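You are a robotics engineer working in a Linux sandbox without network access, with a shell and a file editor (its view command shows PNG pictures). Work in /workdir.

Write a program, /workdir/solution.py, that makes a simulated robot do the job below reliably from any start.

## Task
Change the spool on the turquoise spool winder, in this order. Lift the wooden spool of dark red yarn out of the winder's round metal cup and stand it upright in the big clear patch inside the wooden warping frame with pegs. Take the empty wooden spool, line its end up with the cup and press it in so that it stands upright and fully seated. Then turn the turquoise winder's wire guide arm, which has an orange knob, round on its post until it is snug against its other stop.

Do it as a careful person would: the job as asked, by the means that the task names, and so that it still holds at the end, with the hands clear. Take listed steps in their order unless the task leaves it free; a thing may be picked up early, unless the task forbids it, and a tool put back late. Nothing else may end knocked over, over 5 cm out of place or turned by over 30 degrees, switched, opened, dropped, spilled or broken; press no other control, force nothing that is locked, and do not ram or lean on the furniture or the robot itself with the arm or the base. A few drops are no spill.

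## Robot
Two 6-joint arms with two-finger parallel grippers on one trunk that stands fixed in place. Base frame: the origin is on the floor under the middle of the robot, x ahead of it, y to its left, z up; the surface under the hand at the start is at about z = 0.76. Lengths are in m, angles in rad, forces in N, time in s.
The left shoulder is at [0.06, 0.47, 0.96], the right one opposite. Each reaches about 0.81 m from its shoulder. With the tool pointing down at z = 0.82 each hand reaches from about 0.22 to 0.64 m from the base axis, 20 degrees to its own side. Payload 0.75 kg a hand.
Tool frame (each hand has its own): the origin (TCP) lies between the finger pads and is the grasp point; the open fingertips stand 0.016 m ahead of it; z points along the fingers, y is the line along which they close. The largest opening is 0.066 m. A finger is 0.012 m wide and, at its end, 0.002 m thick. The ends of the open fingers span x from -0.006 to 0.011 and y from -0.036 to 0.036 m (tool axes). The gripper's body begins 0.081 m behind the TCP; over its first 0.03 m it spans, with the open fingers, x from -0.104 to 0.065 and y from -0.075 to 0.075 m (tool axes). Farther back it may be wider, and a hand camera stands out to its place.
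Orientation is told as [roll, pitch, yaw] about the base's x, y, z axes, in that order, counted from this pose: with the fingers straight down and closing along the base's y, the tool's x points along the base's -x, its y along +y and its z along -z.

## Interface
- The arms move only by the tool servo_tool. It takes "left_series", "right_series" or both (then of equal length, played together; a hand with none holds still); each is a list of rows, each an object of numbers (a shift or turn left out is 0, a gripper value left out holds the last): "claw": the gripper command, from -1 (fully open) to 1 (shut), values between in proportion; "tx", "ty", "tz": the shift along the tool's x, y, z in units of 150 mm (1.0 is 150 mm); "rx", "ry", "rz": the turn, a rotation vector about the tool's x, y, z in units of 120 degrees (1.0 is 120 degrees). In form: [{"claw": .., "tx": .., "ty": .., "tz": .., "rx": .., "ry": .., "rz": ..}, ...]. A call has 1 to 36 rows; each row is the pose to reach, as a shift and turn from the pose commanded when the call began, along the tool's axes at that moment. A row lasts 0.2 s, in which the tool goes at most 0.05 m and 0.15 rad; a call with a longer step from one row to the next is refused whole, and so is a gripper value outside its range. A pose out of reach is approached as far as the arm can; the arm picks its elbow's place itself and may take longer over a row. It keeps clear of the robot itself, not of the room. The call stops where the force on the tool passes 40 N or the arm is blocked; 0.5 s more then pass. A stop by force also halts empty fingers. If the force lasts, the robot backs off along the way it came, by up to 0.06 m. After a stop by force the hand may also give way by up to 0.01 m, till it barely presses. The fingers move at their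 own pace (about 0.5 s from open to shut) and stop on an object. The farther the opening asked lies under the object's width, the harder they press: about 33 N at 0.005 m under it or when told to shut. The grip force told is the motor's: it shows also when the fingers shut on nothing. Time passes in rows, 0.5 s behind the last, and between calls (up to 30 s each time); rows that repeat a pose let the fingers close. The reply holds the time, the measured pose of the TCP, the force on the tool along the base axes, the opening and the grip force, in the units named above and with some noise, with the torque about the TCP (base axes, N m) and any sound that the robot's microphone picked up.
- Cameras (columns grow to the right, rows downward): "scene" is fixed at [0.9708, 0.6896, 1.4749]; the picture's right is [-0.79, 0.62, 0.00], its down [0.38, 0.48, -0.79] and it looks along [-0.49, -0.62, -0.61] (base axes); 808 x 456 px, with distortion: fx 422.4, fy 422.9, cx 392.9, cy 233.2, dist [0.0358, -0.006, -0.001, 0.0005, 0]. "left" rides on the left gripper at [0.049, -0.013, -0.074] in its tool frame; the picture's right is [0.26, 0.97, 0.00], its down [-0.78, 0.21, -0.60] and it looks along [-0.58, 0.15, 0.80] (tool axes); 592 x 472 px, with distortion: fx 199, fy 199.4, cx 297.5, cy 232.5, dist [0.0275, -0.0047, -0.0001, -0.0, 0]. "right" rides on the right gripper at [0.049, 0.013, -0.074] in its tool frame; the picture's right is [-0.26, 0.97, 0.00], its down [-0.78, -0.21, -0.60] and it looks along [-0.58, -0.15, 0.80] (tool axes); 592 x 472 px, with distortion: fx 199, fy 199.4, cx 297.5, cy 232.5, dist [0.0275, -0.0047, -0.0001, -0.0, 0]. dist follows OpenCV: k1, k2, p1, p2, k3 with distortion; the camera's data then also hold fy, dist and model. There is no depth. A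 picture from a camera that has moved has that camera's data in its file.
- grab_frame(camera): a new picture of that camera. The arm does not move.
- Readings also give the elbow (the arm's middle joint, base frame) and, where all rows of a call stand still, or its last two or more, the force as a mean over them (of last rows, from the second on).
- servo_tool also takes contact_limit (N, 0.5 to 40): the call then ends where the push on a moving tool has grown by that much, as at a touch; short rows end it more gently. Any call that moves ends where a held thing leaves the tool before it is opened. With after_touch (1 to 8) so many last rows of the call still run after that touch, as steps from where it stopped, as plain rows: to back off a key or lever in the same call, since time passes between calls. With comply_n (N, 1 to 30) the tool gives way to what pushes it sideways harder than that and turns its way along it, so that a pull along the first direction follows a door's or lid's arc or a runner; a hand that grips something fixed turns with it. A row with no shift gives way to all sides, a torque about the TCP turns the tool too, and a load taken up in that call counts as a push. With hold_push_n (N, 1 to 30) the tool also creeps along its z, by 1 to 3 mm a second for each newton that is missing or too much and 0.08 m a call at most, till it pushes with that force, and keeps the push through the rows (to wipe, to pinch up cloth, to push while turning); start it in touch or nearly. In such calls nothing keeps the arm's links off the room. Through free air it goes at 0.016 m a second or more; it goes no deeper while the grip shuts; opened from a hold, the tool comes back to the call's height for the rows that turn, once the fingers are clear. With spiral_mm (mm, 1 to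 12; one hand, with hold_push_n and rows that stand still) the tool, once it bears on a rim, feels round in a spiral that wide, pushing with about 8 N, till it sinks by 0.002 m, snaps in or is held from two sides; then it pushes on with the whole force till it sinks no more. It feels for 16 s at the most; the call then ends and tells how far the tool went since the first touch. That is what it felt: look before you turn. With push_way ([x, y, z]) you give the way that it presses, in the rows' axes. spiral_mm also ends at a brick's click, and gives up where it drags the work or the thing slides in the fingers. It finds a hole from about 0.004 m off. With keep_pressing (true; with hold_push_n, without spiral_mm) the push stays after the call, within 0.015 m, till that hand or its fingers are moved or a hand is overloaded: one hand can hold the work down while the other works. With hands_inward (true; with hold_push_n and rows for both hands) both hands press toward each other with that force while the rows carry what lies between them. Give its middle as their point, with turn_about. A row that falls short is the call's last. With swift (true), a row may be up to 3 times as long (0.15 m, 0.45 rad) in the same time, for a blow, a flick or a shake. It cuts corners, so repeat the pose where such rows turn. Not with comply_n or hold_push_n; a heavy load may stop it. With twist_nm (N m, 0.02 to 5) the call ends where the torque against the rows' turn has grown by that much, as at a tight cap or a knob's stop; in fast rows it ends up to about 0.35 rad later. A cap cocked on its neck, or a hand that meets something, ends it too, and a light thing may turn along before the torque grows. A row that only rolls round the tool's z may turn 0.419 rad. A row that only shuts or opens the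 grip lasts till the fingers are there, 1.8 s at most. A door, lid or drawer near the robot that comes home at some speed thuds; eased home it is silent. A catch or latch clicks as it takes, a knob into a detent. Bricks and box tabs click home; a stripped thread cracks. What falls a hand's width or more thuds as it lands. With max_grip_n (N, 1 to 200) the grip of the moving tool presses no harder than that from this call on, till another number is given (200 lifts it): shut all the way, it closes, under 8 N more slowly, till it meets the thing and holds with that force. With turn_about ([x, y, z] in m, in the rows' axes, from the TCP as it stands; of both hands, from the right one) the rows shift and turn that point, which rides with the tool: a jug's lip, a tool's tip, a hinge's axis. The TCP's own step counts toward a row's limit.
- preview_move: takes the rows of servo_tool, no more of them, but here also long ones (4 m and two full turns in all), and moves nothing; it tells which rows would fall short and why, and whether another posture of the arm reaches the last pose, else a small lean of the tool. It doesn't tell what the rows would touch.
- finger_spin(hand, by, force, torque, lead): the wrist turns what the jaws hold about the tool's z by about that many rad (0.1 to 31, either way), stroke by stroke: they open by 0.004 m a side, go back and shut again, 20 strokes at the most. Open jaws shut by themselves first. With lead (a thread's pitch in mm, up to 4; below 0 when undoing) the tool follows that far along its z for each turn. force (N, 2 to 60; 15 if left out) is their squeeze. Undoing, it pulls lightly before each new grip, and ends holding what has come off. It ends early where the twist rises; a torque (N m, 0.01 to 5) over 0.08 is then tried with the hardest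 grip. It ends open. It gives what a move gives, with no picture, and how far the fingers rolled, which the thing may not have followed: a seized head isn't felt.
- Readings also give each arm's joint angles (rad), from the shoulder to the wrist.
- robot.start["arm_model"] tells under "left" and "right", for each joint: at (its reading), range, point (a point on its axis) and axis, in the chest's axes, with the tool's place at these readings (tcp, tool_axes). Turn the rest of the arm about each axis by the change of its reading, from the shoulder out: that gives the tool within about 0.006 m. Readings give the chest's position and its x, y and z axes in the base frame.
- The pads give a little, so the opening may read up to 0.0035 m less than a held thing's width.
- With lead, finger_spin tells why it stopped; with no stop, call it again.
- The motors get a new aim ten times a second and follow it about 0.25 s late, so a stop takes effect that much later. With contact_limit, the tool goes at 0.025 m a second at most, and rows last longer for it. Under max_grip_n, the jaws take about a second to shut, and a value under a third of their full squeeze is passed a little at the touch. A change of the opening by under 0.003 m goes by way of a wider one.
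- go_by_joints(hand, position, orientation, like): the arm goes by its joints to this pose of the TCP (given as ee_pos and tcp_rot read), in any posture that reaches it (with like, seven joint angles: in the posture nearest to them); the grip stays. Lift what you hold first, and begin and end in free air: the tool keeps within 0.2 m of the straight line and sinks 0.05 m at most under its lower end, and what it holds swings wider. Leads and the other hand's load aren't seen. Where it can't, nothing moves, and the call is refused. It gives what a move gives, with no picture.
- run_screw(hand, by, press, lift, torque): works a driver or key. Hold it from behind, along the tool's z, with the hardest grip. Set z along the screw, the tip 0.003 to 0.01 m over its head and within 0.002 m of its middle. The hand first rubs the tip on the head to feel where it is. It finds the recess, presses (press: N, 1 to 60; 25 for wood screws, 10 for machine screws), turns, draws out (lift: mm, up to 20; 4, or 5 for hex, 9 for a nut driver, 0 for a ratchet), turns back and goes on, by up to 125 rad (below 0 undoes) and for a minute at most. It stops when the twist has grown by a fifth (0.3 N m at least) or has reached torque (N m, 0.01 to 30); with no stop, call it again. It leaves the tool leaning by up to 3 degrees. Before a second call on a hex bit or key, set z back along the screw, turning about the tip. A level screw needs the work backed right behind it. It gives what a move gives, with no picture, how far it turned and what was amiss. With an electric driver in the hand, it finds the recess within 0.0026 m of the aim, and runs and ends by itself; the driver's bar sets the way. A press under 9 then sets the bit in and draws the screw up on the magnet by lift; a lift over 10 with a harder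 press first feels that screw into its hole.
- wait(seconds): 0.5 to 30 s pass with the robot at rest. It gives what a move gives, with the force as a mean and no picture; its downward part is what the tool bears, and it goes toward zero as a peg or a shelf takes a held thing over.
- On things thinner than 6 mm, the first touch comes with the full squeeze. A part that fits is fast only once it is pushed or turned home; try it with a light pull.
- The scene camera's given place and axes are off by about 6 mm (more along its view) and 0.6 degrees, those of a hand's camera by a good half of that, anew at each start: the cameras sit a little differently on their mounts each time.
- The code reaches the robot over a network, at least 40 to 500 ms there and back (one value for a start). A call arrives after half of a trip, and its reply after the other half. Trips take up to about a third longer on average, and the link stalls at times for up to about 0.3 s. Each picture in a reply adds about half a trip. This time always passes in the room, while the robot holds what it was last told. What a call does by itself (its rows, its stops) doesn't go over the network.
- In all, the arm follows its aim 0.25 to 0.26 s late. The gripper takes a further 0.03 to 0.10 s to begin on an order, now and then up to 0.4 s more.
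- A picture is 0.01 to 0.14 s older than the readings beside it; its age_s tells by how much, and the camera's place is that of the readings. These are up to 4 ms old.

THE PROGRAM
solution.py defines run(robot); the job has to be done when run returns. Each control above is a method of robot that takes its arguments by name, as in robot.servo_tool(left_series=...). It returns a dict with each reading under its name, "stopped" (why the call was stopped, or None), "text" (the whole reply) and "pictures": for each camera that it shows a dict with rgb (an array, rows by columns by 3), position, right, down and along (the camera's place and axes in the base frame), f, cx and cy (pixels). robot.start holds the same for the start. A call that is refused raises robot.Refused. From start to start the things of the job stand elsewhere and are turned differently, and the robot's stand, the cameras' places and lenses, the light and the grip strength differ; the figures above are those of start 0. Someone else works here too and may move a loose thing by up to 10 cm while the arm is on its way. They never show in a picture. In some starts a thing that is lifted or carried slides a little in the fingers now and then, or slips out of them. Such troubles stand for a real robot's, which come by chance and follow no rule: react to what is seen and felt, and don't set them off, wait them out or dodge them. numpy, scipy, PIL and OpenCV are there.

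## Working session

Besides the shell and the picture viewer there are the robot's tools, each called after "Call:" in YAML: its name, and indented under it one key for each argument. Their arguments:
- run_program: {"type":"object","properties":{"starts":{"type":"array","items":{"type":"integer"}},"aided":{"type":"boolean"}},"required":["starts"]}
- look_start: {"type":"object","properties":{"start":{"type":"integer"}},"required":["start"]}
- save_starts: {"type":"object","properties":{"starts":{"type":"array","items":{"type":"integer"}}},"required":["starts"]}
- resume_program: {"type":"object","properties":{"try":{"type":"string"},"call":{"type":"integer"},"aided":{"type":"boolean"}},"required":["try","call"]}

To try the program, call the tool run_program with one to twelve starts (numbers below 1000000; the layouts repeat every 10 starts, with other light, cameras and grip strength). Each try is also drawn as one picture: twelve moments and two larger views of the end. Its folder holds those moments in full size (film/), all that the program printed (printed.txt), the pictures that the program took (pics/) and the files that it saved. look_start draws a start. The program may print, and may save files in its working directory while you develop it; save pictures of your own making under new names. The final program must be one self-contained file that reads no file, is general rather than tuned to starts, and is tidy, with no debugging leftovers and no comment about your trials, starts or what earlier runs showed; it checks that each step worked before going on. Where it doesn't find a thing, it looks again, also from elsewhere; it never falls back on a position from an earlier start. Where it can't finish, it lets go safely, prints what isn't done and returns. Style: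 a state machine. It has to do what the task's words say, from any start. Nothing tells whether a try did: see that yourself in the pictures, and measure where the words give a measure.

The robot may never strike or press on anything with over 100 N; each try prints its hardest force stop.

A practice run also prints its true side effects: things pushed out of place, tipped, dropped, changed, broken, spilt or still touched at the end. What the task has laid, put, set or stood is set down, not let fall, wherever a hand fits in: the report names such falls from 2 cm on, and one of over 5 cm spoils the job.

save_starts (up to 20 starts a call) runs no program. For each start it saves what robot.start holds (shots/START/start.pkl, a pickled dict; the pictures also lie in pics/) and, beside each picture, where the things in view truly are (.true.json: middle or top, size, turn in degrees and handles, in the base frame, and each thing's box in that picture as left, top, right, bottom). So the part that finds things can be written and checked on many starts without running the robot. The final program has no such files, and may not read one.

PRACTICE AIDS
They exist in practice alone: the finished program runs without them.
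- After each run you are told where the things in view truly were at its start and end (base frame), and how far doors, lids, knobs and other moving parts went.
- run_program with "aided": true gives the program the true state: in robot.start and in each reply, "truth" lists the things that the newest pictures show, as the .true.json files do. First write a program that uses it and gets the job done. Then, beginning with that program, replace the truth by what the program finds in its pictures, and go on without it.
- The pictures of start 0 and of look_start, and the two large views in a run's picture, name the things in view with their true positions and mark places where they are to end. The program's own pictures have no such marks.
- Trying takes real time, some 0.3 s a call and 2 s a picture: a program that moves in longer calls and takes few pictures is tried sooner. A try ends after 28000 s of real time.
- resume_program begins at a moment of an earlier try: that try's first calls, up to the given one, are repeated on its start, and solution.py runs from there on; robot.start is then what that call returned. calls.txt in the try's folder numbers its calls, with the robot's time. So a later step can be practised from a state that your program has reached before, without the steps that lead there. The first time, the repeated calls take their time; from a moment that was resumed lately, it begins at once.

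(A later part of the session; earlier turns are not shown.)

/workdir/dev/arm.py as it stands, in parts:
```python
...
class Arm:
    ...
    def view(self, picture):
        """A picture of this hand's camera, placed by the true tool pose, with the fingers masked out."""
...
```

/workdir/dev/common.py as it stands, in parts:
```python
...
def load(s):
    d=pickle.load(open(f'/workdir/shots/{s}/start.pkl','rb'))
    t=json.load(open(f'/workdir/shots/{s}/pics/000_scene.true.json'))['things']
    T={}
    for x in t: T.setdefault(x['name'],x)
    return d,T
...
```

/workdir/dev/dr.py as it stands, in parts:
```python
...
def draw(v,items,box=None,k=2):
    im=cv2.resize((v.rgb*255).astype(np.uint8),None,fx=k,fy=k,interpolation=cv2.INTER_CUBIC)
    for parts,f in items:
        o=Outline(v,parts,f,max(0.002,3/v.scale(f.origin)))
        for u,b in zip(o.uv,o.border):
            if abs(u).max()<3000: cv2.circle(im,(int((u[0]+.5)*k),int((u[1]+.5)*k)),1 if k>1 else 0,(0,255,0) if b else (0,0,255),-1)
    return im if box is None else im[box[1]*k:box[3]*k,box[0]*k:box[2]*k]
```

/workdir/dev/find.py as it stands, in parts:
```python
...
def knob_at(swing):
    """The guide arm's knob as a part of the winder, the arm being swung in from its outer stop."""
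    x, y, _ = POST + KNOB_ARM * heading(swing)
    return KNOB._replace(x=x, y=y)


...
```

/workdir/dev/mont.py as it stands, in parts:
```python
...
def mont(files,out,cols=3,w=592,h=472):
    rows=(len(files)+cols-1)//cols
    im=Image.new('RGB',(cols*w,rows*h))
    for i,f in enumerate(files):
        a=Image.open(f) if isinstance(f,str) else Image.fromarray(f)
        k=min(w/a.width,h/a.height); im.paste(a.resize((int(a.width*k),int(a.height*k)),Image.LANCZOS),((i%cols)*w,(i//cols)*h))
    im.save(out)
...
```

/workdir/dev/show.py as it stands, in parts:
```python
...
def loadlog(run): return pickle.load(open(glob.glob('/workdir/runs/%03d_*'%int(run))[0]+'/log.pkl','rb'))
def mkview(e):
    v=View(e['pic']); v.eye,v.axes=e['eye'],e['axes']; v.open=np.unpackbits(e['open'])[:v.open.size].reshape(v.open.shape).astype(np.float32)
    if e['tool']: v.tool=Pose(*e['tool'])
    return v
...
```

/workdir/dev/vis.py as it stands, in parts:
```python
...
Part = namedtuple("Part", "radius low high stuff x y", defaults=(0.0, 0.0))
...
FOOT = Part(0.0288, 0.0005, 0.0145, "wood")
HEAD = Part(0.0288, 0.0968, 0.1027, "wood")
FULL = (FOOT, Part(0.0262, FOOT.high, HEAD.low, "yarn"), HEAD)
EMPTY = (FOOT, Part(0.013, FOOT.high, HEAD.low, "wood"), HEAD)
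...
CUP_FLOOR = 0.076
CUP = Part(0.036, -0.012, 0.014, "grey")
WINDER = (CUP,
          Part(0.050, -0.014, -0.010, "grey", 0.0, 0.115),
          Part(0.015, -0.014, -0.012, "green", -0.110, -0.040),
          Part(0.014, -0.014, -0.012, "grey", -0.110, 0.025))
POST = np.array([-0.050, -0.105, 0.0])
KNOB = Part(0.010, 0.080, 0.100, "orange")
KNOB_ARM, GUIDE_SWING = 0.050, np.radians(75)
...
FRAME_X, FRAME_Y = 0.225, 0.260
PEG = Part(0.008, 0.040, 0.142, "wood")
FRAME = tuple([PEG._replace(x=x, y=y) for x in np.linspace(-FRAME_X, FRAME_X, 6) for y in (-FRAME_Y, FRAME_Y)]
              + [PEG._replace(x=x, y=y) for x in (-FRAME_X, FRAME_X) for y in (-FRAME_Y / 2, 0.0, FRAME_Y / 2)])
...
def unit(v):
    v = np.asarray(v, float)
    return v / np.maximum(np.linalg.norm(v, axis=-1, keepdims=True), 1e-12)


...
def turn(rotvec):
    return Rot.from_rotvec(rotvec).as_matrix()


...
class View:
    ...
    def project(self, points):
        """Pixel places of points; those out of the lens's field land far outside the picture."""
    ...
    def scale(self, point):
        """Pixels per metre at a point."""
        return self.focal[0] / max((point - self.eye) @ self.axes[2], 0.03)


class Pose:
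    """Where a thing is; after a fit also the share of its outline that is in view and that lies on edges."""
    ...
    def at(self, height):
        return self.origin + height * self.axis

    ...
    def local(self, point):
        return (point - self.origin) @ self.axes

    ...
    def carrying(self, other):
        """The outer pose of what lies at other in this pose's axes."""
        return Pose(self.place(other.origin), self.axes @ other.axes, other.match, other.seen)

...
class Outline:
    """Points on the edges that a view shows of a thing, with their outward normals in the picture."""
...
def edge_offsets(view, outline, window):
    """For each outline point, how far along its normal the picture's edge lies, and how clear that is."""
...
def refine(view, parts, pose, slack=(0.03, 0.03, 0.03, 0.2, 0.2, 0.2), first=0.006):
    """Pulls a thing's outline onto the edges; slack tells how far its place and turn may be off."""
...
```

```bash
cd /workdir/dev; cat common.py show.py dr.py t1.py t2.py t3.py ex.py mont.py; ls ../runs ../runs/004_start0 ../runs/004_start0/pics | head -80; python3 -c "
import pickle
s=pickle.load(open('/workdir/shots/0/start.pkl','rb'))
for k,v in s.items():
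    if k not in ('pictures','text'): print(k,v)
"; cat /workdir/shots/0/pics/*scene.true.json | python3 -c "
import json,sys
d=json.load(sys.stdin)
d=d if isinstance(d,list) else d.get('things',d)
for t in d: print(t)"
```

```text
import json,pickle,numpy as np,cv2
from PIL import Image
def load(s):
    d=pickle.load(open(f'/workdir/shots/{s}/start.pkl','rb'))
    t=json.load(open(f'/workdir/shots/{s}/pics/000_scene.true.json'))['things']
    T={}
    for x in t: T.setdefault(x['name'],x)
    return d,T
def KD(p): return np.array([[p['f'],0,p['cx']],[0,p.get('fy',p['f']),p['cy']],[0,0,1.]]),np.array(p.get('dist',np.zeros(5)),float)
def Rc(p): return np.array([p['right'],p['down'],p['along']],float)
def proj(p,X):
    X=np.asarray(X,float).reshape(-1,3); K,D=KD(p)
    c=(X-np.array(p['position']))@Rc(p).T
    return cv2.projectPoints(c,np.zeros(3),np.zeros(3),K,D)[0].reshape(-1,2)
def rays(p,uv):
    K,D=KD(p); n=cv2.undistortPoints(np.asarray(uv,float).reshape(-1,1,2),K,D).reshape(-1,2)
    r=np.c_[n,np.ones(len(n))]@Rc(p); return r/np.linalg.norm(r,axis=1)[:,None]
def onz(p,uv,z):
    r=rays(p,uv); o=np.array(p['position']); return o+r*((z-o[2])/r[:,2])[:,None]
def ortho(p,z,x0,x1,y0,y1,res):
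    xs=np.arange(x0,x1,res); ys=np.arange(y1,y0,-res)
    X,Y=np.meshgrid(xs,ys)
    uv=proj(p,np.c_[X.ravel(),Y.ravel(),np.full(X.size,z)]).astype(np.float32).reshape(X.shape+(2,))
    return cv2.remap(p['rgb'],uv[...,0],uv[...,1],cv2.INTER_LINEAR)
import sys,glob,pickle
from dr import *
from mont import mont
def loadlog(run): return pickle.load(open(glob.glob('/workdir/runs/%03d_*'%int(run))[0]+'/log.pkl','rb'))
def mkview(e):
    v=View(e['pic']); v.eye,v.axes=e['eye'],e['axes']; v.open=np.unpackbits(e['open'])[:v.open.size].reshape(v.open.shape).astype(np.float32)
    if e['tool']: v.tool=Pose(*e['tool'])
    return v
if __name__=='__main__':
    out=[]
    for a in sys.argv[1:]:
        run,_,ids=a.partition(':'); L=loadlog(run)
        for i in ([int(x) for x in ids.split(',')] if ids else [i for i,e in enumerate(L) if e['tool']]):
            e=L[i]; parts=[Part(*p) for p in e['parts']]
            im=draw(mkview(e),[(parts,Pose(*e['fit']))],((130,0,470,255) if len(parts)<5 else (60,0,540,360)) if e['tool'] else None).copy()
            cv2.putText(im,'%s:%d m%.2f'%(run,i,e['fit'][2]),(5,im.shape[0]-10),0,im.shape[0]/450,(255,255,0),2); out.append(im)
    c=2 if len(out)<=4 else 3 if len(out)<=6 else 4 if len(out)<=16 else 6
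    w=min(680,1680//c); mont(out,'/tmp/z.png',min(c,len(out)),w,w*3//4)
from vis import *
# ---
def draw(v,items,box=None,k=2):
    im=cv2.resize((v.rgb*255).astype(np.uint8),None,fx=k,fy=k,interpolation=cv2.INTER_CUBIC)
    for parts,f in items:
        o=Outline(v,parts,f,max(0.002,3/v.scale(f.origin)))
        for u,b in zip(o.uv,o.border):
            if abs(u).max()<3000: cv2.circle(im,(int((u[0]+.5)*k),int((u[1]+.5)*k)),1 if k>1 else 0,(0,255,0) if b else (0,0,255),-1)
    return im if box is None else im[box[1]*k:box[3]*k,box[0]*k:box[2]*k]
from common import *
from mont import mont
from dr import *
from find import *
import time
out=[];P=[]
for s in range(20):
    d,T=load(s); v=View(d['pictures']['scene']); t0=time.time(); c=np.array(T['spool winder chuck']['top'])
    a,b,w=find_winder(v); t1=time.time()
    es=sorted(comb(v,EMPTY,WORKPLACE,WORKPLACE_SPANS,0.005),key=lambda r:-r[0]); e=refine(v,EMPTY,es[0][1],UPRIGHT); t2=time.time()
    e2=[x for x in es if np.linalg.norm(x[1].origin-e.origin)>0.06][0]
    fs,f,pg=find_frame(v,c+[0.3,0.2,0],0.3); P.append(pg)
    print(s,'W %.2f %.2f m%.2f'%(a,b,w.match),((w.origin-c)*1e3).round(0),'%.1f'%np.degrees(bearing_of(w.axes[:,0])),'E %.2f m%.2f (%.2f m%.2f)'%(es[0][0],e.match,e2[0],refine(v,EMPTY,e2[1],UPRIGHT).match),((e.origin-T['empty spool']['centre'])*1e3).round(0)[:2],'F %.2f'%fs,((f.origin-c)*1e3).round(0)[:2],np.degrees(bearing_of(f.axes[:,0])).round(),'t %.1f %.1f %.1f'%(t1-t0,t2-t1,time.time()-t2))
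    if s in (3,11,13): out.append(draw(v,[(WINDER+FULL+(knob_at(0.),),w),(EMPTY,e),(FRAME,f)],k=1))
m=np.mean(P,0); out.append(np.repeat((m[::-1]/m.max()*255).astype(np.uint8)[...,None],3,2)[50:210,50:260])
mont(out,'/tmp/z.png',2,808,456)
from kin import *
import pickle
np.set_printoptions(precision=1,suppress=True,linewidth=200)
for s in range(3):
    L=pickle.load(open(f'../runs/005_start{s}/log.pkl','rb'))
    q=np.array([l[0] for l in L]); dq=np.array([l[1] for l in L]); m=np.array([rd(l[2]) for l in L]); lead=q-m; mv=np.diff(m,axis=0,prepend=m[:1])
    e=np.array([fk(a).origin-l[2]['left_ee_pos'] for a,l in zip(m,L)]); print('fk err',e.mean(0)*1e3,e.std(0)*1e3,'j4',np.abs([l[2]['left_joint angles'][4] for l in L]).max())
    r=np.array([np.hypot(*(fk(a).origin-SH)[:2]) for a in m])
    tau=[]
    for a,l in zip(m,L):
        F=np.array(l[2]['left_wrist_force']); T=np.array(l[2]['left_torque']); P=fk(a); row=[]
        for j in range(5):
            Q=fk(a+1e-5*np.eye(5)[j]); row.append(-(F@(Q.origin-P.origin)+T@Rot.from_matrix(Q.axes@P.axes.T).as_rotvec())/1e-5)
        tau.append(row)
    tau=np.array(tau)
    for j in range(5):
        o='j%d'%j
        for sg in (1,-1):
            k=(sg*dq[:,j]>0.0005)&(sg*mv[:,j]>0.01)
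            c=np.polyfit(r[k]-0.5,lead[k,j]*1e3,1); o+=' | %+d: %.1f %+.1f*(r-.5) sd %.1f n%d'%(sg,c[1],c[0],np.std(np.polyval(c,r[k]-.5)-lead[k,j]*1e3),k.sum())
        A=np.c_[lead[:,j],r-0.5,np.ones(len(r))]; c=np.linalg.lstsq(A,tau[:,j],rcond=None)[0]
        print(o,'| K %.0f, neutral %.1f %+.1f sd %.2f'%(c[0],-c[2]/c[0]*1e3,-c[1]/c[0]*1e3,np.std(A@c-tau[:,j])))
from show import *
from find import *
L=loadlog(4); out=[]
W=WINDER+(knob_at(0.),)
for i,parts,box in ((2,FULL+W,(170,0,430,195)),(26,W,(230,0,490,195)),(27,W,(260,0,520,195)),(3,FRAME,(130,0,510,285))):
    v=mkview(L[i]); f=refine(v,parts,Pose(*L[i]['fit'])); out.append(draw(v,[(parts,f)],box,3))
mont(out,'/tmp/z.png',2,700,525)
# ---
import pickle
def run(robot):
    log=[]
    robot.servo_tool(right_series=[{'ty':-0.3*k} for k in range(1,7)] if robot.start['right_ee_pos'][1]>-0.4 else [{'ty':0.0}])
    q=ik([0.36,0.15,1.08],0.4); P=fk(q)
    r=robot.go_by_joints(hand='left',position=P.origin.tolist(),orientation=Rot.from_matrix(P.axes@FINGERS_DOWN).as_euler('xyz').tolist(),like=robot.start['left_joint angles'])
    print(r['clock'],q,rd(r),r['left_joint angles'],r['stopped'])
    st=[P,np.array([0.36,0.15,1.08,0.4,0])]
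    def go(x,pace=0.03):
        x=np.array(x,float); n=int(max(np.linalg.norm((x-st[1])[:3])/pace,np.abs(x-st[1])[3:].max()/0.08))+1; rows=[]
        for t in np.arange(1,n+1)/n:
            y=st[1]+t*(x-st[1]); q=ik(y[:3],y[3],y[4]); P=fk(q)
            rows.append(dict(zip(('tx','ty','tz','rx','ry','rz'),np.r_[st[0].local(P.origin)/0.15,Rot.from_matrix(st[0].axes.T@P.axes).as_rotvec()/np.radians(120)].tolist())))
        y=x-0.05*(x-st[1]); r=robot.servo_tool(left_series=rows); st[:]=[P,x]
        log.append((q,q-ik(y[:3],y[3],y[4]),{k:v for k,v in r.items() if k not in('truth','pictures')}))
        if r['stopped'] or 'reach' in r['text']: print(r['text'])
    for yaw,rad in ((-0.85,0.45),(-0.85,0.6),(-0.85,0.7),(0.3,0.72),(-0.3,0.33),(-0.6,0.42)):
        c=np.r_[SH[:2]+rad*heading(yaw)[:2],0.99 if yaw<-0.8 else 0.93,0.87,0.1]; u=np.r_[heading(yaw),0,0]; z=np.array([0,0,1.,0,0]); v=np.r_[heading(yaw+1.57),0,5]
        go(c-0.05*u+0.07*z if rad<0.65 else c-0.12*u+0.08*z)
        for d in (0*u,-0.03*u,0*u,-0.04*u+0.04*z,-0.04*u,-0.04*u+0.06*z,0*u,0.02*v,0*u,0.04*z,0*u): go(c+d,0.015)
        go(c-(0.15 if rad>0.65 else 0)*u+0.1*z)
    pickle.dump(log,open('log.pkl','wb'))
import sys
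from PIL import Image
def mont(files,out,cols=3,w=592,h=472):
    rows=(len(files)+cols-1)//cols
    im=Image.new('RGB',(cols*w,rows*h))
    for i,f in enumerate(files):
        a=Image.open(f) if isinstance(f,str) else Image.fromarray(f)
        k=min(w/a.width,h/a.height); im.paste(a.resize((int(a.width*k),int(a.height*k)),Image.LANCZOS),((i%cols)*w,(i//cols)*h))
    im.save(out)
if __name__=='__main__': mont(sys.argv[2:],'/tmp/z.png',int(sys.argv[1]),500,400)
../runs:
002_start0
003_start1
004_start0
005_start0
005_start1
005_start2

../runs/004_start0:
calls.txt
film
film.png
log.pkl
pics
printed.txt
solution.py
trace.txt

../runs/004_start0/pics:
000_left.json
000_left.png
000_right.json
000_right.png
000_scene.json
000_scene.png
004_left.json
004_left.png
005_left.json
005_left.png
008_left.json
008_left.png
010_left.json
010_left.png
015_left.json
015_left.png
019_left.json
019_left.png
030_left.json
030_left.png
037_left.json
037_left.png
040_left.json
040_left.png
041_left.json
041_left.png
045_scene.json
045_scene.png
047_left.json
047_left.png
057_scene.json
057_scene.png
058_left.json
058_left.png
061_left.json
061_left.png
065_left.json
065_left.png
069_left.json
069_left.png
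078_left.json
078_left.png
088_left.json
088_left.png
099_left.json
099_left.png
101_left.json
101_left.png
105_left.json
105_left.png
107_left.json
107_left.png
116_left.json
116_left.png
129_left.json
129_left.png
134_left.json
134_left.png
137_right.json
137_right.png
138_right.json
stopped None
clock 0.0
left_ee_pos [0.2749, 0.0941, 1.0682]
left_tcp_rot [0.01, 0.003, 0.0]
left_wrist_force [0.6, -1.0, -1.0]
left_torque [-0.02, -0.03, -0.01]
left_grip_width 0.0661
left_gripper_force 0.1
left_joint angles [1.052, 0.269, 0.0, 1.187, 0.0, 1.698, 1.051]
left_elbow [0.128, 0.351, 1.2331]
right_ee_pos [0.2631, -0.1221, 1.0942]
right_tcp_rot [-0.009, 0.004, 0.0]
right_wrist_force [-0.4, 0.4, 1.0]
right_torque [0.03, -0.01, -0.01]
right_grip_width 0.0661
right_gripper_force 0.1
right_joint angles [1.042, 0.168, 0.0, 1.243, 0.0, 1.742, 1.042]
right_elbow [0.1148, -0.376, 1.2461]
chest position [0.0001, 0.0001, 0.96]
chest axes [[1.0, 0.0, 0.0], [0.0, 1.0, 0.0], [0.0, 0.0, 1.0]]
arm_model {'left': {'at': [1.05226, 0.2693, 0.0, 1.18613, -0.0007, 1.69751, 1.05104], 'range': [[-3.05433, 3.05433], [-1.81514, 1.22173], [0.0, 0.0], [0.03491, 3.10669], [-3.05433, 3.05433], [-1.8326, 2.19911], [-3.05433, 3.05433]], 'point': [[0.06, 0.47, -0.048], [0.06, 0.47, 0.0], [0.06, 0.47, 0.0], [0.128, 0.3508, 0.2734], [0.2265, 0.1783, 0.2964], [0.2757, 0.092, 0.3079], [0.2752, 0.0931, 0.2032]], 'axis': [[0.0, 0.0, -1.0], [0.8685, 0.4957, 0.0], [0.0, 0.0, 0.0], [0.8685, 0.4957, 0.0], [-0.4924, 0.8627, -0.1152], [0.8685, 0.4957, 0.0007], [0.005, -0.0102, 0.9999]], 'slides': [False, False, False, False, False, False, False], 'tcp': [0.2748, 0.094, 0.1082], 'tool_axes': [[-1.0, 0.0003, 0.0042], [0.0003, 0.9999, 0.0102], [-0.0042, 0.0102, -0.9999]]}, 'right': {'at': [1.04231, 0.1672, 0.0, 1.24267, -0.00087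, 1.74097, 1.04196], 'range': [[-3.05433, 3.05433], [-1.81514, 1.22173], [0.0, 0.0], [0.03491, 3.10669], [-3.05433, 3.05433], [-1.8326, 2.19911], [-3.05433, 3.05433]], 'point': [[0.06, -0.47, -0.0481], [0.06, -0.47, 0.0], [0.06, -0.47, 0.0], [0.1148, -0.3762, 0.2859], [0.2143, -0.2057, 0.318], [0.2641, -0.1204, 0.334], [0.2636, -0.1213, 0.2292]], 'axis': [[0.0, 0.0, 1.0], [-0.8636, 0.5042, 0.0], [0.0, 0.0, 0.0], [-0.8636, 0.5042, 0.0], [0.4976, 0.8525, 0.1602], [-0.8635, 0.5043, -0.0008], [-0.004, -0.0084, -1.0]], 'slides': [False, False, False, False, False, False, False], 'tcp': [0.2633, -0.1221, 0.1342], 'tool_axes': [[-1.0, 0.0005, 0.0032], [0.0005, 1.0, -0.0084], [-0.0032, -0.0084, -1.0]]}}
{'name': 'full spool', 'centre': [0.48, -0.08, 0.887], 'size': [0.058, 0.058, 0.103], 'yaw': -90.0, 'tilt': 0, 'foot_top_z': [0.836, 0.939], 'box': [344, 174, 369, 216]}
{'name': 'space inside the warping board', 'top': [0.75, 0.32, 0.76], 'size': [0.17, 0.14], 'yaw': -90.0}
{'name': 'empty spool', 'centre': [0.391, 0.205, 0.811], 'size': [0.058, 0.058, 0.103], 'yaw': -180.0, 'tilt': 0, 'foot_top_z': [0.76, 0.863], 'box': [444, 238, 473, 286]}
{'name': 'spool winder chuck', 'top': [0.48, -0.08, 0.836], 'size': [0.062, 0.062], 'yaw': -90.0}
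{'name': 'spool winder guide arm', 'centre': [0.455, -0.185, 0.89], 'handles': [[0.48, -0.185, 0.927]], 'moves': 'turns', 'axis': [0.0, 0.0, 1.0], 'pivot': [0.43, -0.185, 0.822], 'now': 0.0, 'shut_open': [0.0, 75.0], 'box': [319, 162, 352, 184]}
{'name': 'spool winder run key', 'centre': [0.37, -0.12, 0.824], 'handles': [[0.37, -0.12, 0.825]], 'moves': 'slides', 'axis': [0.0, 0.0, -1.0], 'now': -0.0, 'shut_open': [0.0, 0.002], 'box': [377, 193, 386, 199]}
{'name': 'counter zero key', 'centre': [0.37, -0.055, 0.824], 'handles': [[0.37, -0.055, 0.825]], 'moves': 'slides', 'axis': [0.0, 0.0, -1.0], 'now': -0.0, 'shut_open': [0.0, 0.002], 'box': [392, 204, 400, 209]}
{'name': 'spool winder chuck', 'centre': [0.48, -0.08, 0.835], 'moves': 'turns', 'axis': [0.0, 0.0, 1.0], 'pivot': [0.48, -0.08, 0.836], 'now': -0.0, 'shut_open': [0.0, 360.0], 'box': [343, 203, 371, 223]}
{'name': 'spool winder', 'centre': [0.44, -0.05, 0.808], 'size': [0.3, 0.22, 0.096], 'yaw': -90.0, 'tilt': 0, 'foot_top_z': [0.76, 0.856], 'box': [314, 183, 444, 278]}
```

View /workdir/start0/pics/000_scene.png

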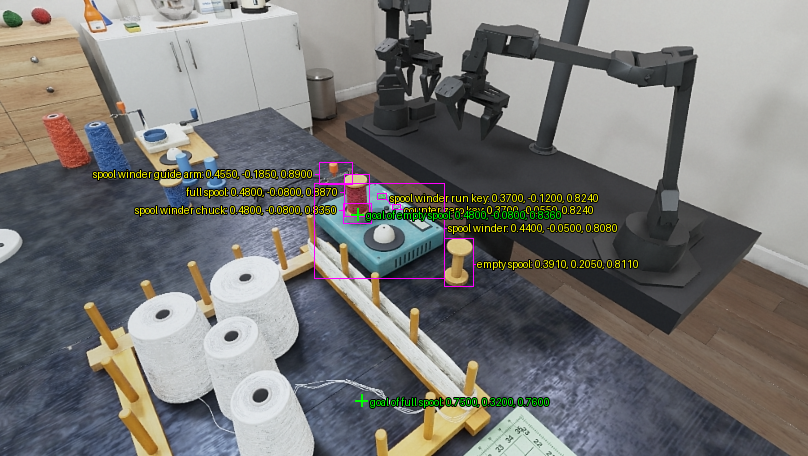

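```bash
cd /workdir/dev; export OMP_NUM_THREADS=1; python3 show.py 4:2,3,4,6,8,12,20,26,27; grep -n "fit\|skew" ../runs/004_start0/trace.txt | head -60
```

```text
1:  # fit 0 v3 8 grey [478.5 -86.9 836. ] [-0.   0.  -0.2] m0.88 s1.00
2:  # fit 1 v3 3 wood [389.  196.6 760. ] [0. 0. 0.] m1.00 s1.00
5:  # fit 2 v6 8 yarn [489.3 -70.3 826.5] [ 4.4 -4.3 -4.1] m0.60 s1.00
6:  # skew left [ 3.3 -0.9 -6.5] -> [480.6 -79.7 827.1] mount [0.2 2.2 2.8]
8:  # fit 3 v7 18 wood [840.  187.7 753.6] [ 0.1  0.6 -0.1] m0.38 s0.73
9:  # skew left [ 3.2 -1.5 -6.5] -> [843.1 187.7 756.6] mount [0.2 2.2 2.8]
12:  # fit 4 v8 8 yarn [477.1 -86.1 828.1] [-0.4 -0.4 -3.7] m0.85 s0.64
13:  # skew left [ 0.6 -0.8 -8.9] -> [480.5 -81.9 827.3] mount [0.2 2.2 2.8]
17:  # fit 5 v9 8 yarn [477.3 -83.4 827.4] [-0.1  0.2  1.3] m0.90 s0.46
18:  # skew left [ 1.6 -0.9 -7.7] -> [477.  -83.6 827.4] mount [0.2 2.2 2.8]
21:  # fit 6 v10 8 yarn [479.  -83.5 828.3] [-0.4 -0.7 -0.2] m0.82 s0.36
22:  # skew left [ 1.9 -0.1 -8. ] -> [477.7 -82.8 828.3] mount [0.2 2.2 2.8]
31:  # fit 7 v11 8 yarn [478.5 -83.4 829.9] [-1.9 -1.4 -0.2] m0.67 s0.30
38:  # fit 8 v12 3 yarn [475.6 -85.  874.5] [-0.2  0.9 -0.9] m0.80 s0.60
41:  # fit 9 v13 3 yarn [555.7 350.7 919.5] [-0.3  2.5 38.8] m0.76 s0.60
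43:  # fit 10 v14 18 wood [840.9 187.8 748.7] [ 0.   1.9 -1. ] m0.29 s0.78
44:  # skew left [ 0.8 -1.9 -8.4] -> [852.2 192.7 758. ] mount [0.2 2.2 2.8]
48:  # fit 11 v15 3 yarn [766.4 307.3 774.3] [-2.5  0.1 39.3] m0.74 s0.58
57:  # fit 12 v16 3 yarn [768.7 305.9 757.6] [-2.5 -1.3 39.2] m0.73 s0.55
61:  # fit 13 v17 3 yarn [767.6 305.  755.4] [-0.9 -1.5 39.2] m0.77 s0.66
65:  # fit 14 v18 3 yarn [766.6 307.9 754.8] [-0.2  0.2 -0. ] m0.97 s0.82
68:  # fit 15 v19 3 wood [387.2 197.8 753.6] [-0.5  0.4 -0. ] m0.82 s0.90
69:  # skew left [ 0.3 -1.8 -7.9] -> [388.4 199.5 753.4] mount [0.2 2.2 2.8]
77:  # fit 16 v20 3 wood [388.8 199.4 753.7] [-0.1 -0.2 -0. ] m0.81 s0.93
78:  # skew left [ 0.4 -1.6 -7.9] -> [388.2 199.8 753.4] mount [0.2 2.2 2.8]
86:  # fit 17 v21 3 wood [383.8 197.6 753. ] [ 0.3  1.5 -0. ] m0.82 s0.80
87:  # skew left [-0.2 -2.8 -7.4] -> [387.7 196.9 753.9] mount [0.2 2.2 2.8]
96:  # fit 18 v22 3 wood [390.2 197.8 754. ] [-0.4 -0.9 -0. ] m0.74 s0.84
99:  # fit 19 v23 3 wood [364.  211.9 793.2] [0.1 8.2 0.2] m0.27 s0.73
103:  # fit 20 v24 5 grey [475.1 -80.2 822.9] [-0.1  4.4 -3.4] m0.81 s0.33
105:  # fit 21 v25 3 wood [460.3 -16.4 938.9] [  4.7  -0.9 -12.6] m0.09 s0.75
114:  # fit 22 v26 3 wood [440.1 -19.2 912.3] [  3.    2.9 -14.2] m0.09 s0.68
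126:  # fit 23 v27 4 wood [444.4 -37.6 868.9] [  1.8   1.1 -14. ] m0.13 s0.71
131:  # fit 24 v28 8 wood [470.2 -82.1 817. ] [-3.5  0.3 -1.2] m0.37 s0.45
134:  # fit 25 v31 8 wood [474.5 -98.2 827. ] [-3.   2.1  2.1] m0.48 s0.78
135:  # skew right [-1.7 -3.1  2.5] -> [484.5 -90.2 832.8] mount [-3.6 -2.  -0.4]
137:  # fit 26 v32 8 wood [485.9 -88.9 833.4] [-0.6 -3.   0.2] m0.45 s0.67
138:  # skew right [-2.5 -0.1  2.8] -> [478.9 -87.3 834.6] mount [-3.6 -2.  -0.4]
145:  # fit 27 v33 8 wood [481.1 -89.1 836.5] [-1.7  0.2 -1.3] m0.45 s0.51
155:  # fit 28 v34 8 wood [472.9 -97.6 831.1] [-3.4  4.7 -1.3] m0.56 s0.83
157:  # fit 29 v35 8 wood [474.7 -93.3 833.4] [-1.6  2.8 -1. ] m0.47 s0.67
```

View /tmp/z.png

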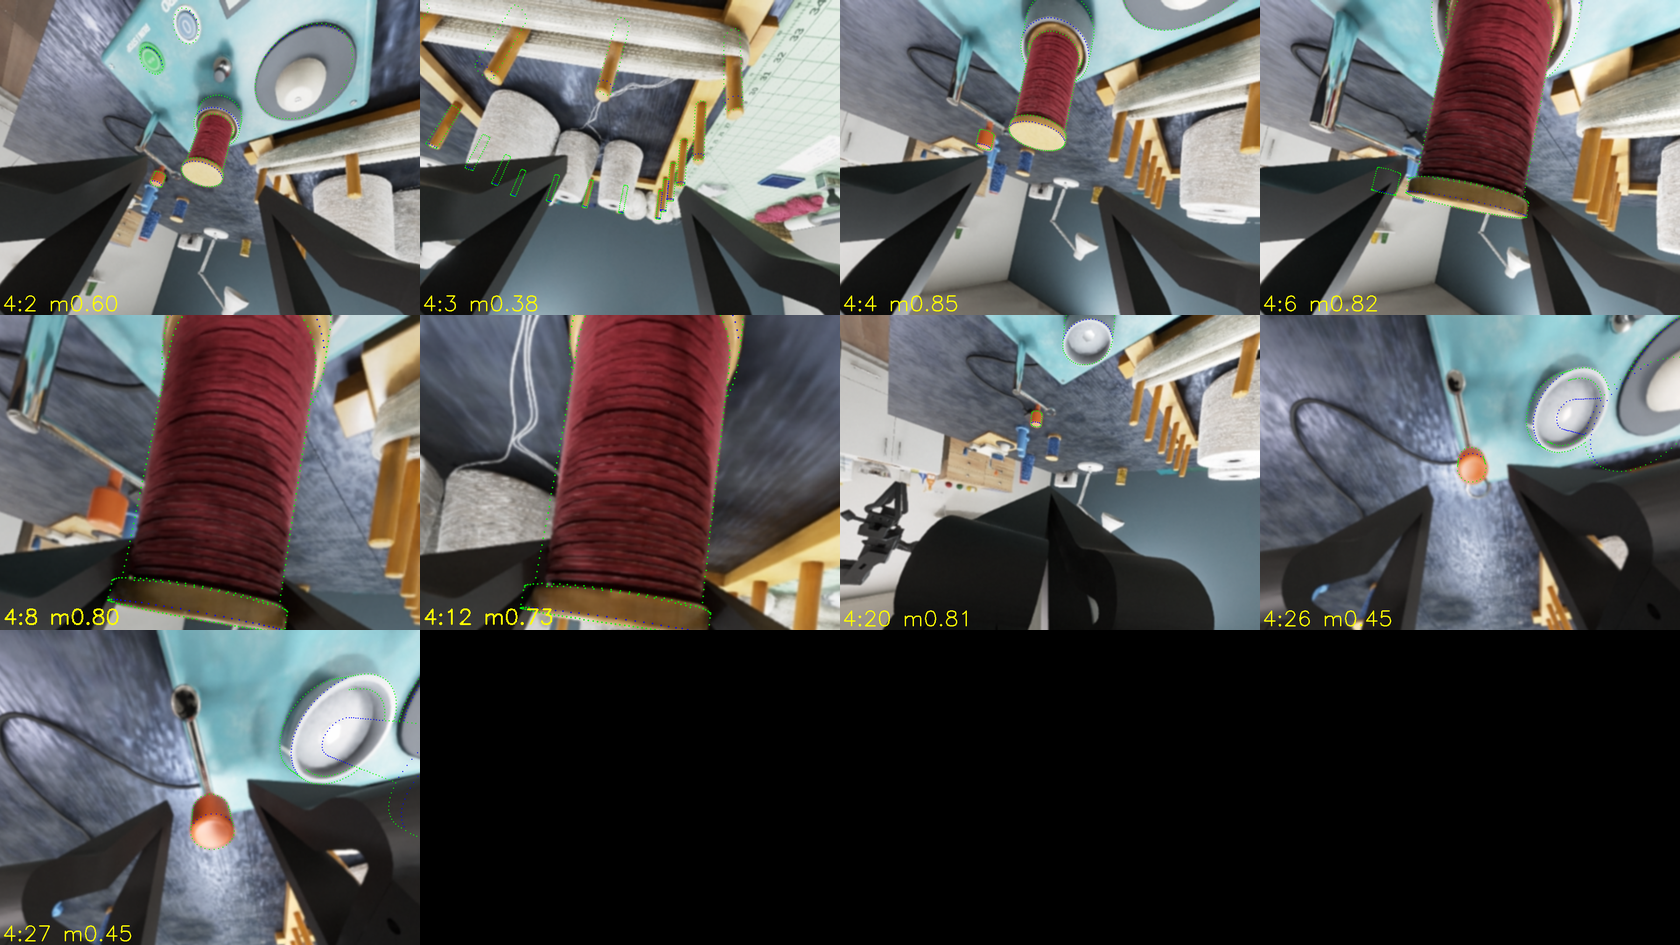

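```bash
cd /workdir/dev; export OMP_NUM_THREADS=1; cat > t4.py <<'E'
from common import *
from mont import mont
for s in range(10):
    d,T=load(s); c=np.array(T['spool winder chuck']['top']); p=np.array(T['space inside the warping board']['top']); e=np.array(T['empty spool']['centre'])
    f=lambda x:round(float(np.hypot(x[0]-.06,x[1]-.47)),3)
    print(s,c[:2],f(c),p[:2],f(p),e[:2],f(e),d['left_ee_pos'],d['right_ee_pos'],np.round(d['pictures']['scene']['position'],2), d['chest position'])
a=Image.open('../runs/004_start0/pics/057_scene.png').crop((280,130,680,456)); b=Image.open('../runs/004_start0/pics/045_scene.png').crop((280,130,680,456))
g=lambda i:(255*(np.array(i)/255.)**0.55).astype(np.uint8)
mont([g(a),g(b)],'/tmp/z.png',2,800,652)
E
python3 t4.py
```

```text
0 [ 0.48 -0.08] 0.692 [0.75 0.32] 0.706 [0.391 0.205] 0.424 [0.2749, 0.0941, 1.0682] [0.2631, -0.1221, 1.0942] [0.97 0.69 1.47] [0.0001, 0.0001, 0.96]
1 [ 0.43 -0.08] 0.663 [0.7  0.32] 0.657 [0.319 0.22 ] 0.36 [0.2667, 0.1151, 1.068] [0.2661, -0.1159, 1.0681] [1.02 0.9  1.76] [0.0001, -0.0001, 0.96]
2 [ 0.43 -0.08] 0.663 [0.7  0.32] 0.657 [0.319 0.213] 0.365 [0.2774, 0.0843, 1.0676] [0.3204, -0.152, 1.068] [1.07 0.75 1.85] [0.0, 0.0, 0.96]
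3 [ 0.43 -0.08] 0.663 [0.7  0.32] 0.657 [0.385 0.16 ] 0.449 [0.2682, 0.1111, 1.0906] [0.2652, -0.1172, 1.068] [0.8  0.78 1.97] [-0.0, 0.0, 0.96]
4 [ 0.43 -0.08] 0.663 [0.7  0.32] 0.657 [0.39  0.313] 0.365 [0.3211, 0.1503, 1.0677] [0.2652, -0.1178, 1.0684] [ 0.44 -0.6   1.53] [-0.0001, -0.0001, 0.96]
5 [ 0.48 -0.03] 0.653 [0.75 0.37] 0.697 [0.506 0.367] 0.458 [0.3154, 0.1625, 1.1029] [0.3492, -0.6913, 1.056] [ 1.01 -1.26  1.7 ] [0.0, -0.0, 0.96]
6 [ 0.48 -0.08] 0.692 [0.75 0.32] 0.706 [0.428 0.179] 0.469 [0.2682, 0.1117, 1.0963] [0.3048, -0.1807, 1.0684] [1.07 0.52 1.54] [0.0002, 0.0001, 0.96]
7 [ 0.43 -0.13] 0.705 [0.7  0.27] 0.671 [0.387 0.219] 0.412 [0.2798, 0.0779, 1.1044] [0.3168, -0.1581, 1.068] [1.   0.53 1.49] [-0.0001, 0.0001, 0.96]
8 [ 0.43 -0.13] 0.705 [0.7  0.27] 0.671 [0.374 0.156] 0.444 [0.2751, 0.0939, 1.0677] [0.3013, -0.1864, 1.128] [ 0.59 -0.69  1.42] [-0.0, 0.0002, 0.96]
9 [ 0.43 -0.03] 0.622 [0.7  0.37] 0.648 [0.289 0.23 ] 0.332 [0.3085, 0.175, 1.1132] [0.2762, -0.0895, 1.0684] [1.06 0.46 1.57] [0.0, -0.0001, 0.96]
```

View /tmp/z.png

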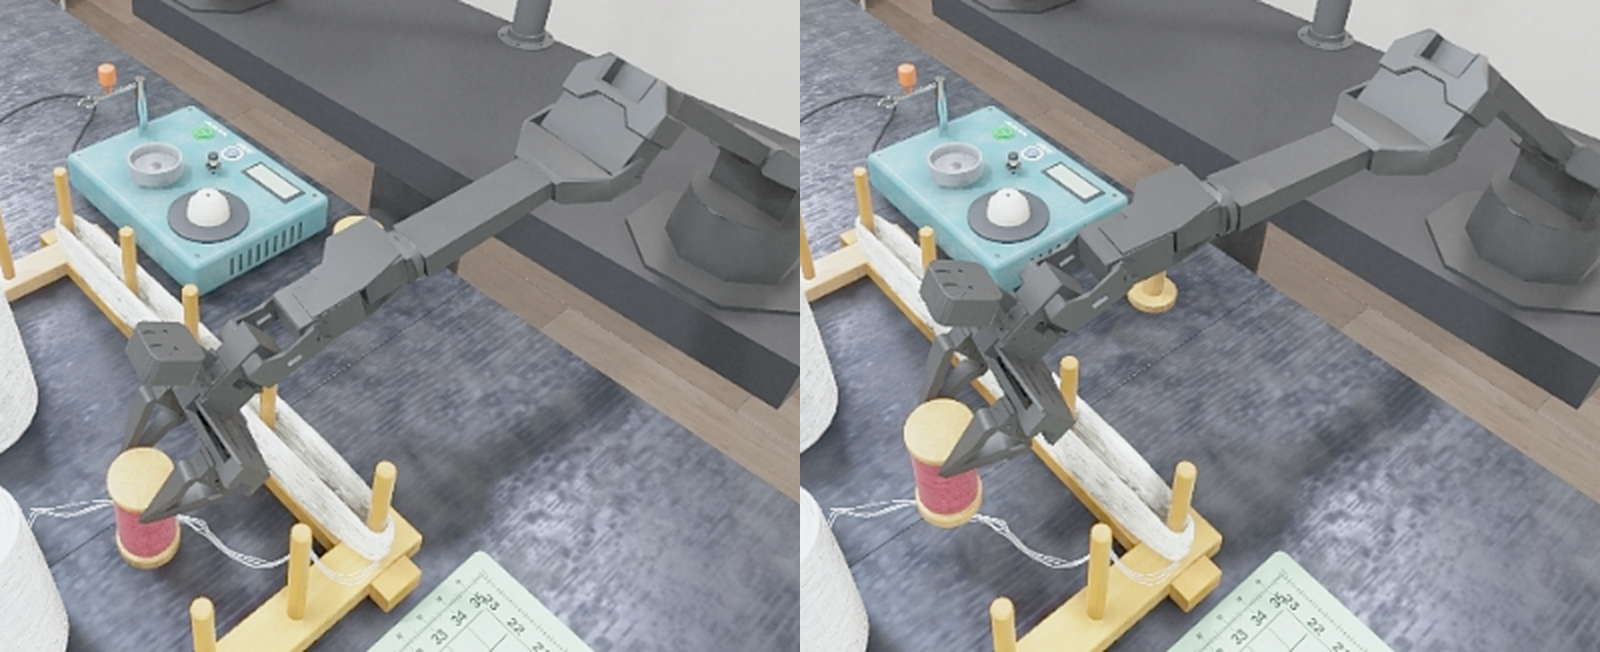

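```bash
cd /workdir/dev; export OMP_NUM_THREADS=1; cat > cal.py <<'E'
from show import *
from find import *
import vis
np.set_printoptions(precision=1,suppress=True,linewidth=200)
def resid(view,parts,pose,win=3):
    o=Outline(view,parts,pose,max(0.0015,2.5/view.scale(pose.at(0.05)))); off,clear=edge_offsets(view,o,win); return o,off,clear
def calibrate(items,fixed=(),iters=6,win0=5):
    """items: (view,[names],pose); P: name->Part; joint fit of dims (radius,low,high,x,y) and poses"""
    for it in range(iters):
        names=list(P); n=5*len(names); H=np.zeros((n+6*len(items),)*2); g=np.zeros(len(H)); win=max(2.5,win0-it)
        for k,(v,ns,pose) in enumerate(items):
            parts=[P[a] for a in ns]; o,off,clear=resid(v,parts,pose,win); loc=pose.local(o.points)
            d=np.array([np.abs(np.hypot(loc[:,0]-p.x,loc[:,1]-p.y)-p.radius)+np.maximum(p.low-loc[:,2],0)+np.maximum(loc[:,2]-p.high,0) for p in parts]); idx=d.argmin(0)
            sl=lambda m:np.sum((v.project(o.points+1e-5*m)-o.uv)*o.normal,1)/1e-5
            J=np.zeros((len(off),len(H)))
            for i,(a,p) in enumerate(zip(ns,parts)):
                m=idx==i; j=5*names.index(a); rad=unit((loc-[p.x,p.y,0])*[1,1,0])@pose.axes.T
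                J[:,j]=m*sl(rad); J[:,j+1]=m*(np.abs(loc[:,2]-p.low)<1e-6)*sl(pose.axis); J[:,j+2]=m*(np.abs(loc[:,2]-p.high)<1e-6)*sl(pose.axis)
                J[:,j+3]=m*sl(pose.axes[:,0]); J[:,j+4]=m*sl(pose.axes[:,1])
            for c,e in enumerate(np.eye(3)): J[:,n+6*k+c]=sl(e); J[:,n+6*k+3+c]=sl(np.cross(e,o.points-pose.origin))
            w=clear*np.where(o.border,1,0.3)/(1+(off/(0.5*win))**2)**2; H+=J.T@(J*w[:,None]); g+=J.T@(w*off)
        reg=np.r_[[1e12 if (a in fixed or (a,f) in fixed) else 2e5 for a in names for f in 'rlhxy'],np.ones(6*len(items))*10]
        s=np.linalg.solve(H+np.diag(reg),g)
        for i,a in enumerate(names):
            p=P[a]; d=s[5*i:5*i+5]; P[a]=p._replace(radius=p.radius+d[0],low=p.low+d[1],high=p.high+d[2],x=p.x+d[3],y=p.y+d[4])
        for k,it_ in enumerate(items): d=s[n+6*k:n+6*k+6]; it_[2]=Pose(it_[2].origin+d[:3],turn(d[3:])@it_[2].axes)
    for a,p in P.items(): print(a,np.array([p.radius,p.low,p.high,p.x,p.y])*1e3)
    for v,ns,pose in items:
        f=refine(v,[P[a] for a in ns],pose); print(f.origin*1e3,np.degrees(Rot.from_matrix(f.axes).as_rotvec()),'m%.2f'%f.match)
P=dict(foot=FOOT,yarn=FULL[1],core=EMPTY[1],head=HEAD,cup=CUP,plate=WINDER[1],run=WINDER[2],zero=WINDER[3],knob=knob_at(0.0))
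W=['cup','plate','run','zero','knob']; F=['foot','yarn','head']; E=['foot','core','head']
if __name__=='__main__':
    L=loadlog(4); items=[[mkview(L[i]),ns,Pose(*L[i]['fit'])] for i,ns in ((2,F+W),(4,F+W),(5,F+W),(20,W),(24,W),(25,W),(26,W),(27,W))]
    for it in items: it[2]=refine(it[0],[P[a] for a in it[1]],it[2])
    calibrate(items,fixed=['foot','yarn','head','core']+[(a,f) for a in ('cup','run','zero','knob') for f in 'xy'],iters=14,win0=7)
    mont([draw(v,[([P[a] for a in ns],p)],(140,0,500,240),2) for v,ns,p in [items[i] for i in (0,1,3,4,5,7)]],'/tmp/z.png',3,600,400)
E
python3 cal.py
```

```text
foot [28.8  0.5 14.5  0.   0. ]
yarn [26.2 14.5 96.8 -0.  -0. ]
core [13.  14.5 96.8  0.   0. ]
head [ 28.8  96.8 102.7   0.    0. ]
cup [36.  -7.8 13.6 -0.   0. ]
plate [ 51.9 -14.8 -10.    0.3 115.7]
run [  17.3  -15.1  -13.4 -110.   -40. ]
zero [  15.3  -14.3  -12.9 -110.    25. ]
knob [  10.8   79.4   99.8    0.  -105. ]
[488.9 -69.8 826.9] [ 4.7 -4.1 -4.9] m0.89
[476.7 -85.7 828.3] [-0.4 -0.3 -2.8] m0.91
[477.3 -83.4 827.4] [-0.1  0.2  0.7] m0.95
[475.4 -80.6 822.9] [-0.6  4.6 -3.9] m0.82
[469.  -80.2 819.3] [-1.7  1.7 -1.2] m0.94
[474.7 -98.  826.8] [-3.6  2.6  1.1] m0.88
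[485.2 -89.4 833.7] [-1.2 -0.3 -1.3] m0.88
[480.9 -87.6 834.4] [-0.4  2.7 -1.5] m0.80
```

View /tmp/z.png

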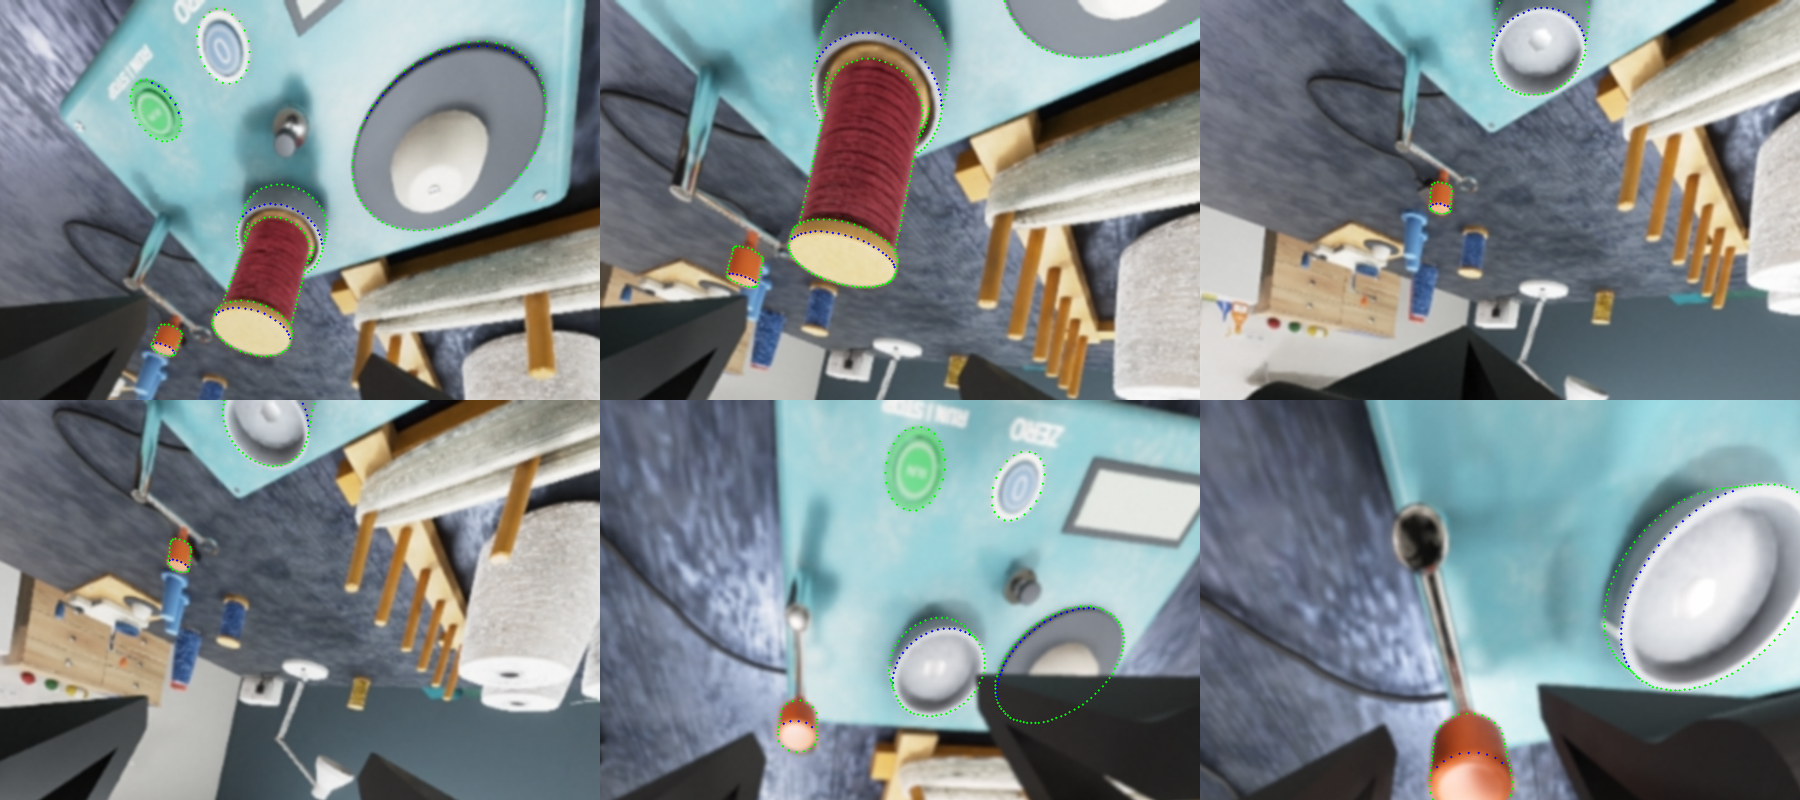

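```bash
cd /workdir/dev; export OMP_NUM_THREADS=1; cp arm.py arm_old.py; cp job.py job_old.py
python3 - <<'E'
s=open('vis.py').read()
s=s.replace('CUP = Part(0.036, -0.012, 0.014, "grey")','CUP = Part(0.0357, -0.0078, 0.0138, "grey")')
s=s.replace('Part(0.050, -0.014, -0.010, "grey", 0.0, 0.115)','Part(0.0519, -0.0145, -0.0100, "grey", 0.0, 0.1153)')
s=s.replace('Part(0.015, -0.014, -0.012, "green"','Part(0.0172, -0.0147, -0.0130, "green"')
s=s.replace('Part(0.014, -0.014, -0.012, "grey"','Part(0.0153, -0.0143, -0.0129, "grey"')
s=s.replace('KNOB = Part(0.010, 0.080, 0.100, "orange")','KNOB = Part(0.0108, 0.0795, 0.100, "orange")')
s=s.replace('PEG = Part(0.008, 0.040, 0.142, "wood")','PEG = Part(0.008, 0.078, 0.150, "wood")')
open('vis.py','w').write(s)
E
cat > t5.py <<'E'
from cal import *
import cal
L=loadlog(4)
for i,p in enumerate(FRAME): P['p%d'%i]=p
ns=['p%d'%i for i in range(len(FRAME))]
# frame together with the winder in fit 2 and 4
v=mkview(L[3]); f=refine(v,FRAME,Pose(*L[3]['fit'])); print(f.match)
for h in (0.144,0.147,0.15,0.153,0.156):
  for r in (0.007,0.008,0.009):
    o=[]
    for i in (3,10):
        fr=[p._replace(high=h,radius=r) for p in FRAME]; f=refine(mkview(L[i]),fr,Pose(*L[i]['fit'])); f=refine(mkview(L[i]),fr,f); o+=[f.origin*1e3,np.degrees(Rot.from_matrix(f.axes).as_rotvec()),round(f.match,2)]
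    print(h,r,*o)
out=[]
for i in (3,10):
    v=mkview(L[i]); f=refine(v,FRAME,Pose(*L[i]['fit']),first=0.01); out.append(draw(v,[(FRAME,f)],(60,0,540,300),3))
for i in (2,4):
    v=mkview(L[i]); w=refine(v,FULL+WINDER+(knob_at(0.),),Pose(*L[i]['fit'])); out.append(draw(v,[(FRAME,w.carrying(Pose([0.371,0.28,-0.076])))],(272,80,592,280),4))
mont(out,'/tmp/z.png',2,880,550)
E
python3 t5.py
```

```text
0.371900826446281
0.144 0.007 [838.8 189.4 753.1] [0.5 0.9 0.2] 0.4 [839.8 187.8 745.7] [-0.   2.4 -0.9] 0.27
0.144 0.008 [839.8 187.8 751.8] [ 0.2  0.7 -0.1] 0.38 [840.3 187.4 745.8] [-0.1  2.1 -1. ] 0.3
0.144 0.009 [841.5 187.3 750.8] [ 0.1  0.7 -0.3] 0.36 [841.4 187.1 744.7] [-0.2  2.3 -1. ] 0.24
0.147 0.007 [838.6 189.4 750.2] [0.5 0.9 0.2] 0.39 [839.8 187.9 742.8] [-0.   2.4 -0.9] 0.28
0.147 0.008 [838.5 188.8 750.2] [ 0.7  1.3 -0.1] 0.36 [840.1 187.4 742.8] [-0.1  2.1 -1. ] 0.3
0.147 0.009 [840.7 187.8 748.7] [ 0.3  1.1 -0.3] 0.36 [841.4 187.  741.9] [-0.2  2.3 -1. ] 0.25
0.15 0.007 [836.6 190.2 748.5] [0.9 2.  0.2] 0.41 [839.8 187.9 739.8] [-0.   2.4 -0.9] 0.28
0.15 0.008 [837.6 189.3 748.1] [ 0.8  1.7 -0.1] 0.38 [840.1 187.4 739.8] [-0.1  2.1 -1. ] 0.29
0.15 0.009 [839.7 188.3 746.5] [ 0.6  1.6 -0.2] 0.36 [841.1 187.  738.6] [-0.2  2.3 -1. ] 0.24
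0.153 0.007 [836.4 190.1 745.5] [0.9 2.  0.2] 0.4 [839.8 188.1 737.1] [ 0.   2.3 -0.9] 0.28
0.153 0.008 [837.6 189.3 745.1] [ 0.8  1.7 -0.1] 0.37 [840.  187.4 736.8] [-0.1  2.1 -1. ] 0.3
0.153 0.009 [840.  188.2 743.4] [ 0.5  1.4 -0.2] 0.37 [840.9 187.  735.6] [-0.2  2.3 -1. ] 0.24
0.156 0.007 [836.  190.2 742.4] [0.9 2.2 0.2] 0.41 [840.  188.1 734.1] [ 0.   2.2 -0.9] 0.3
0.156 0.008 [837.4 189.3 742.1] [ 0.8  1.7 -0.1] 0.37 [840.1 187.6 734.2] [-0.1  2.  -1. ] 0.31
0.156 0.009 [839.4 188.3 740.5] [ 0.5  1.7 -0.2] 0.36 [841.  187.  732.8] [-0.2  2.3 -1. ] 0.24
```

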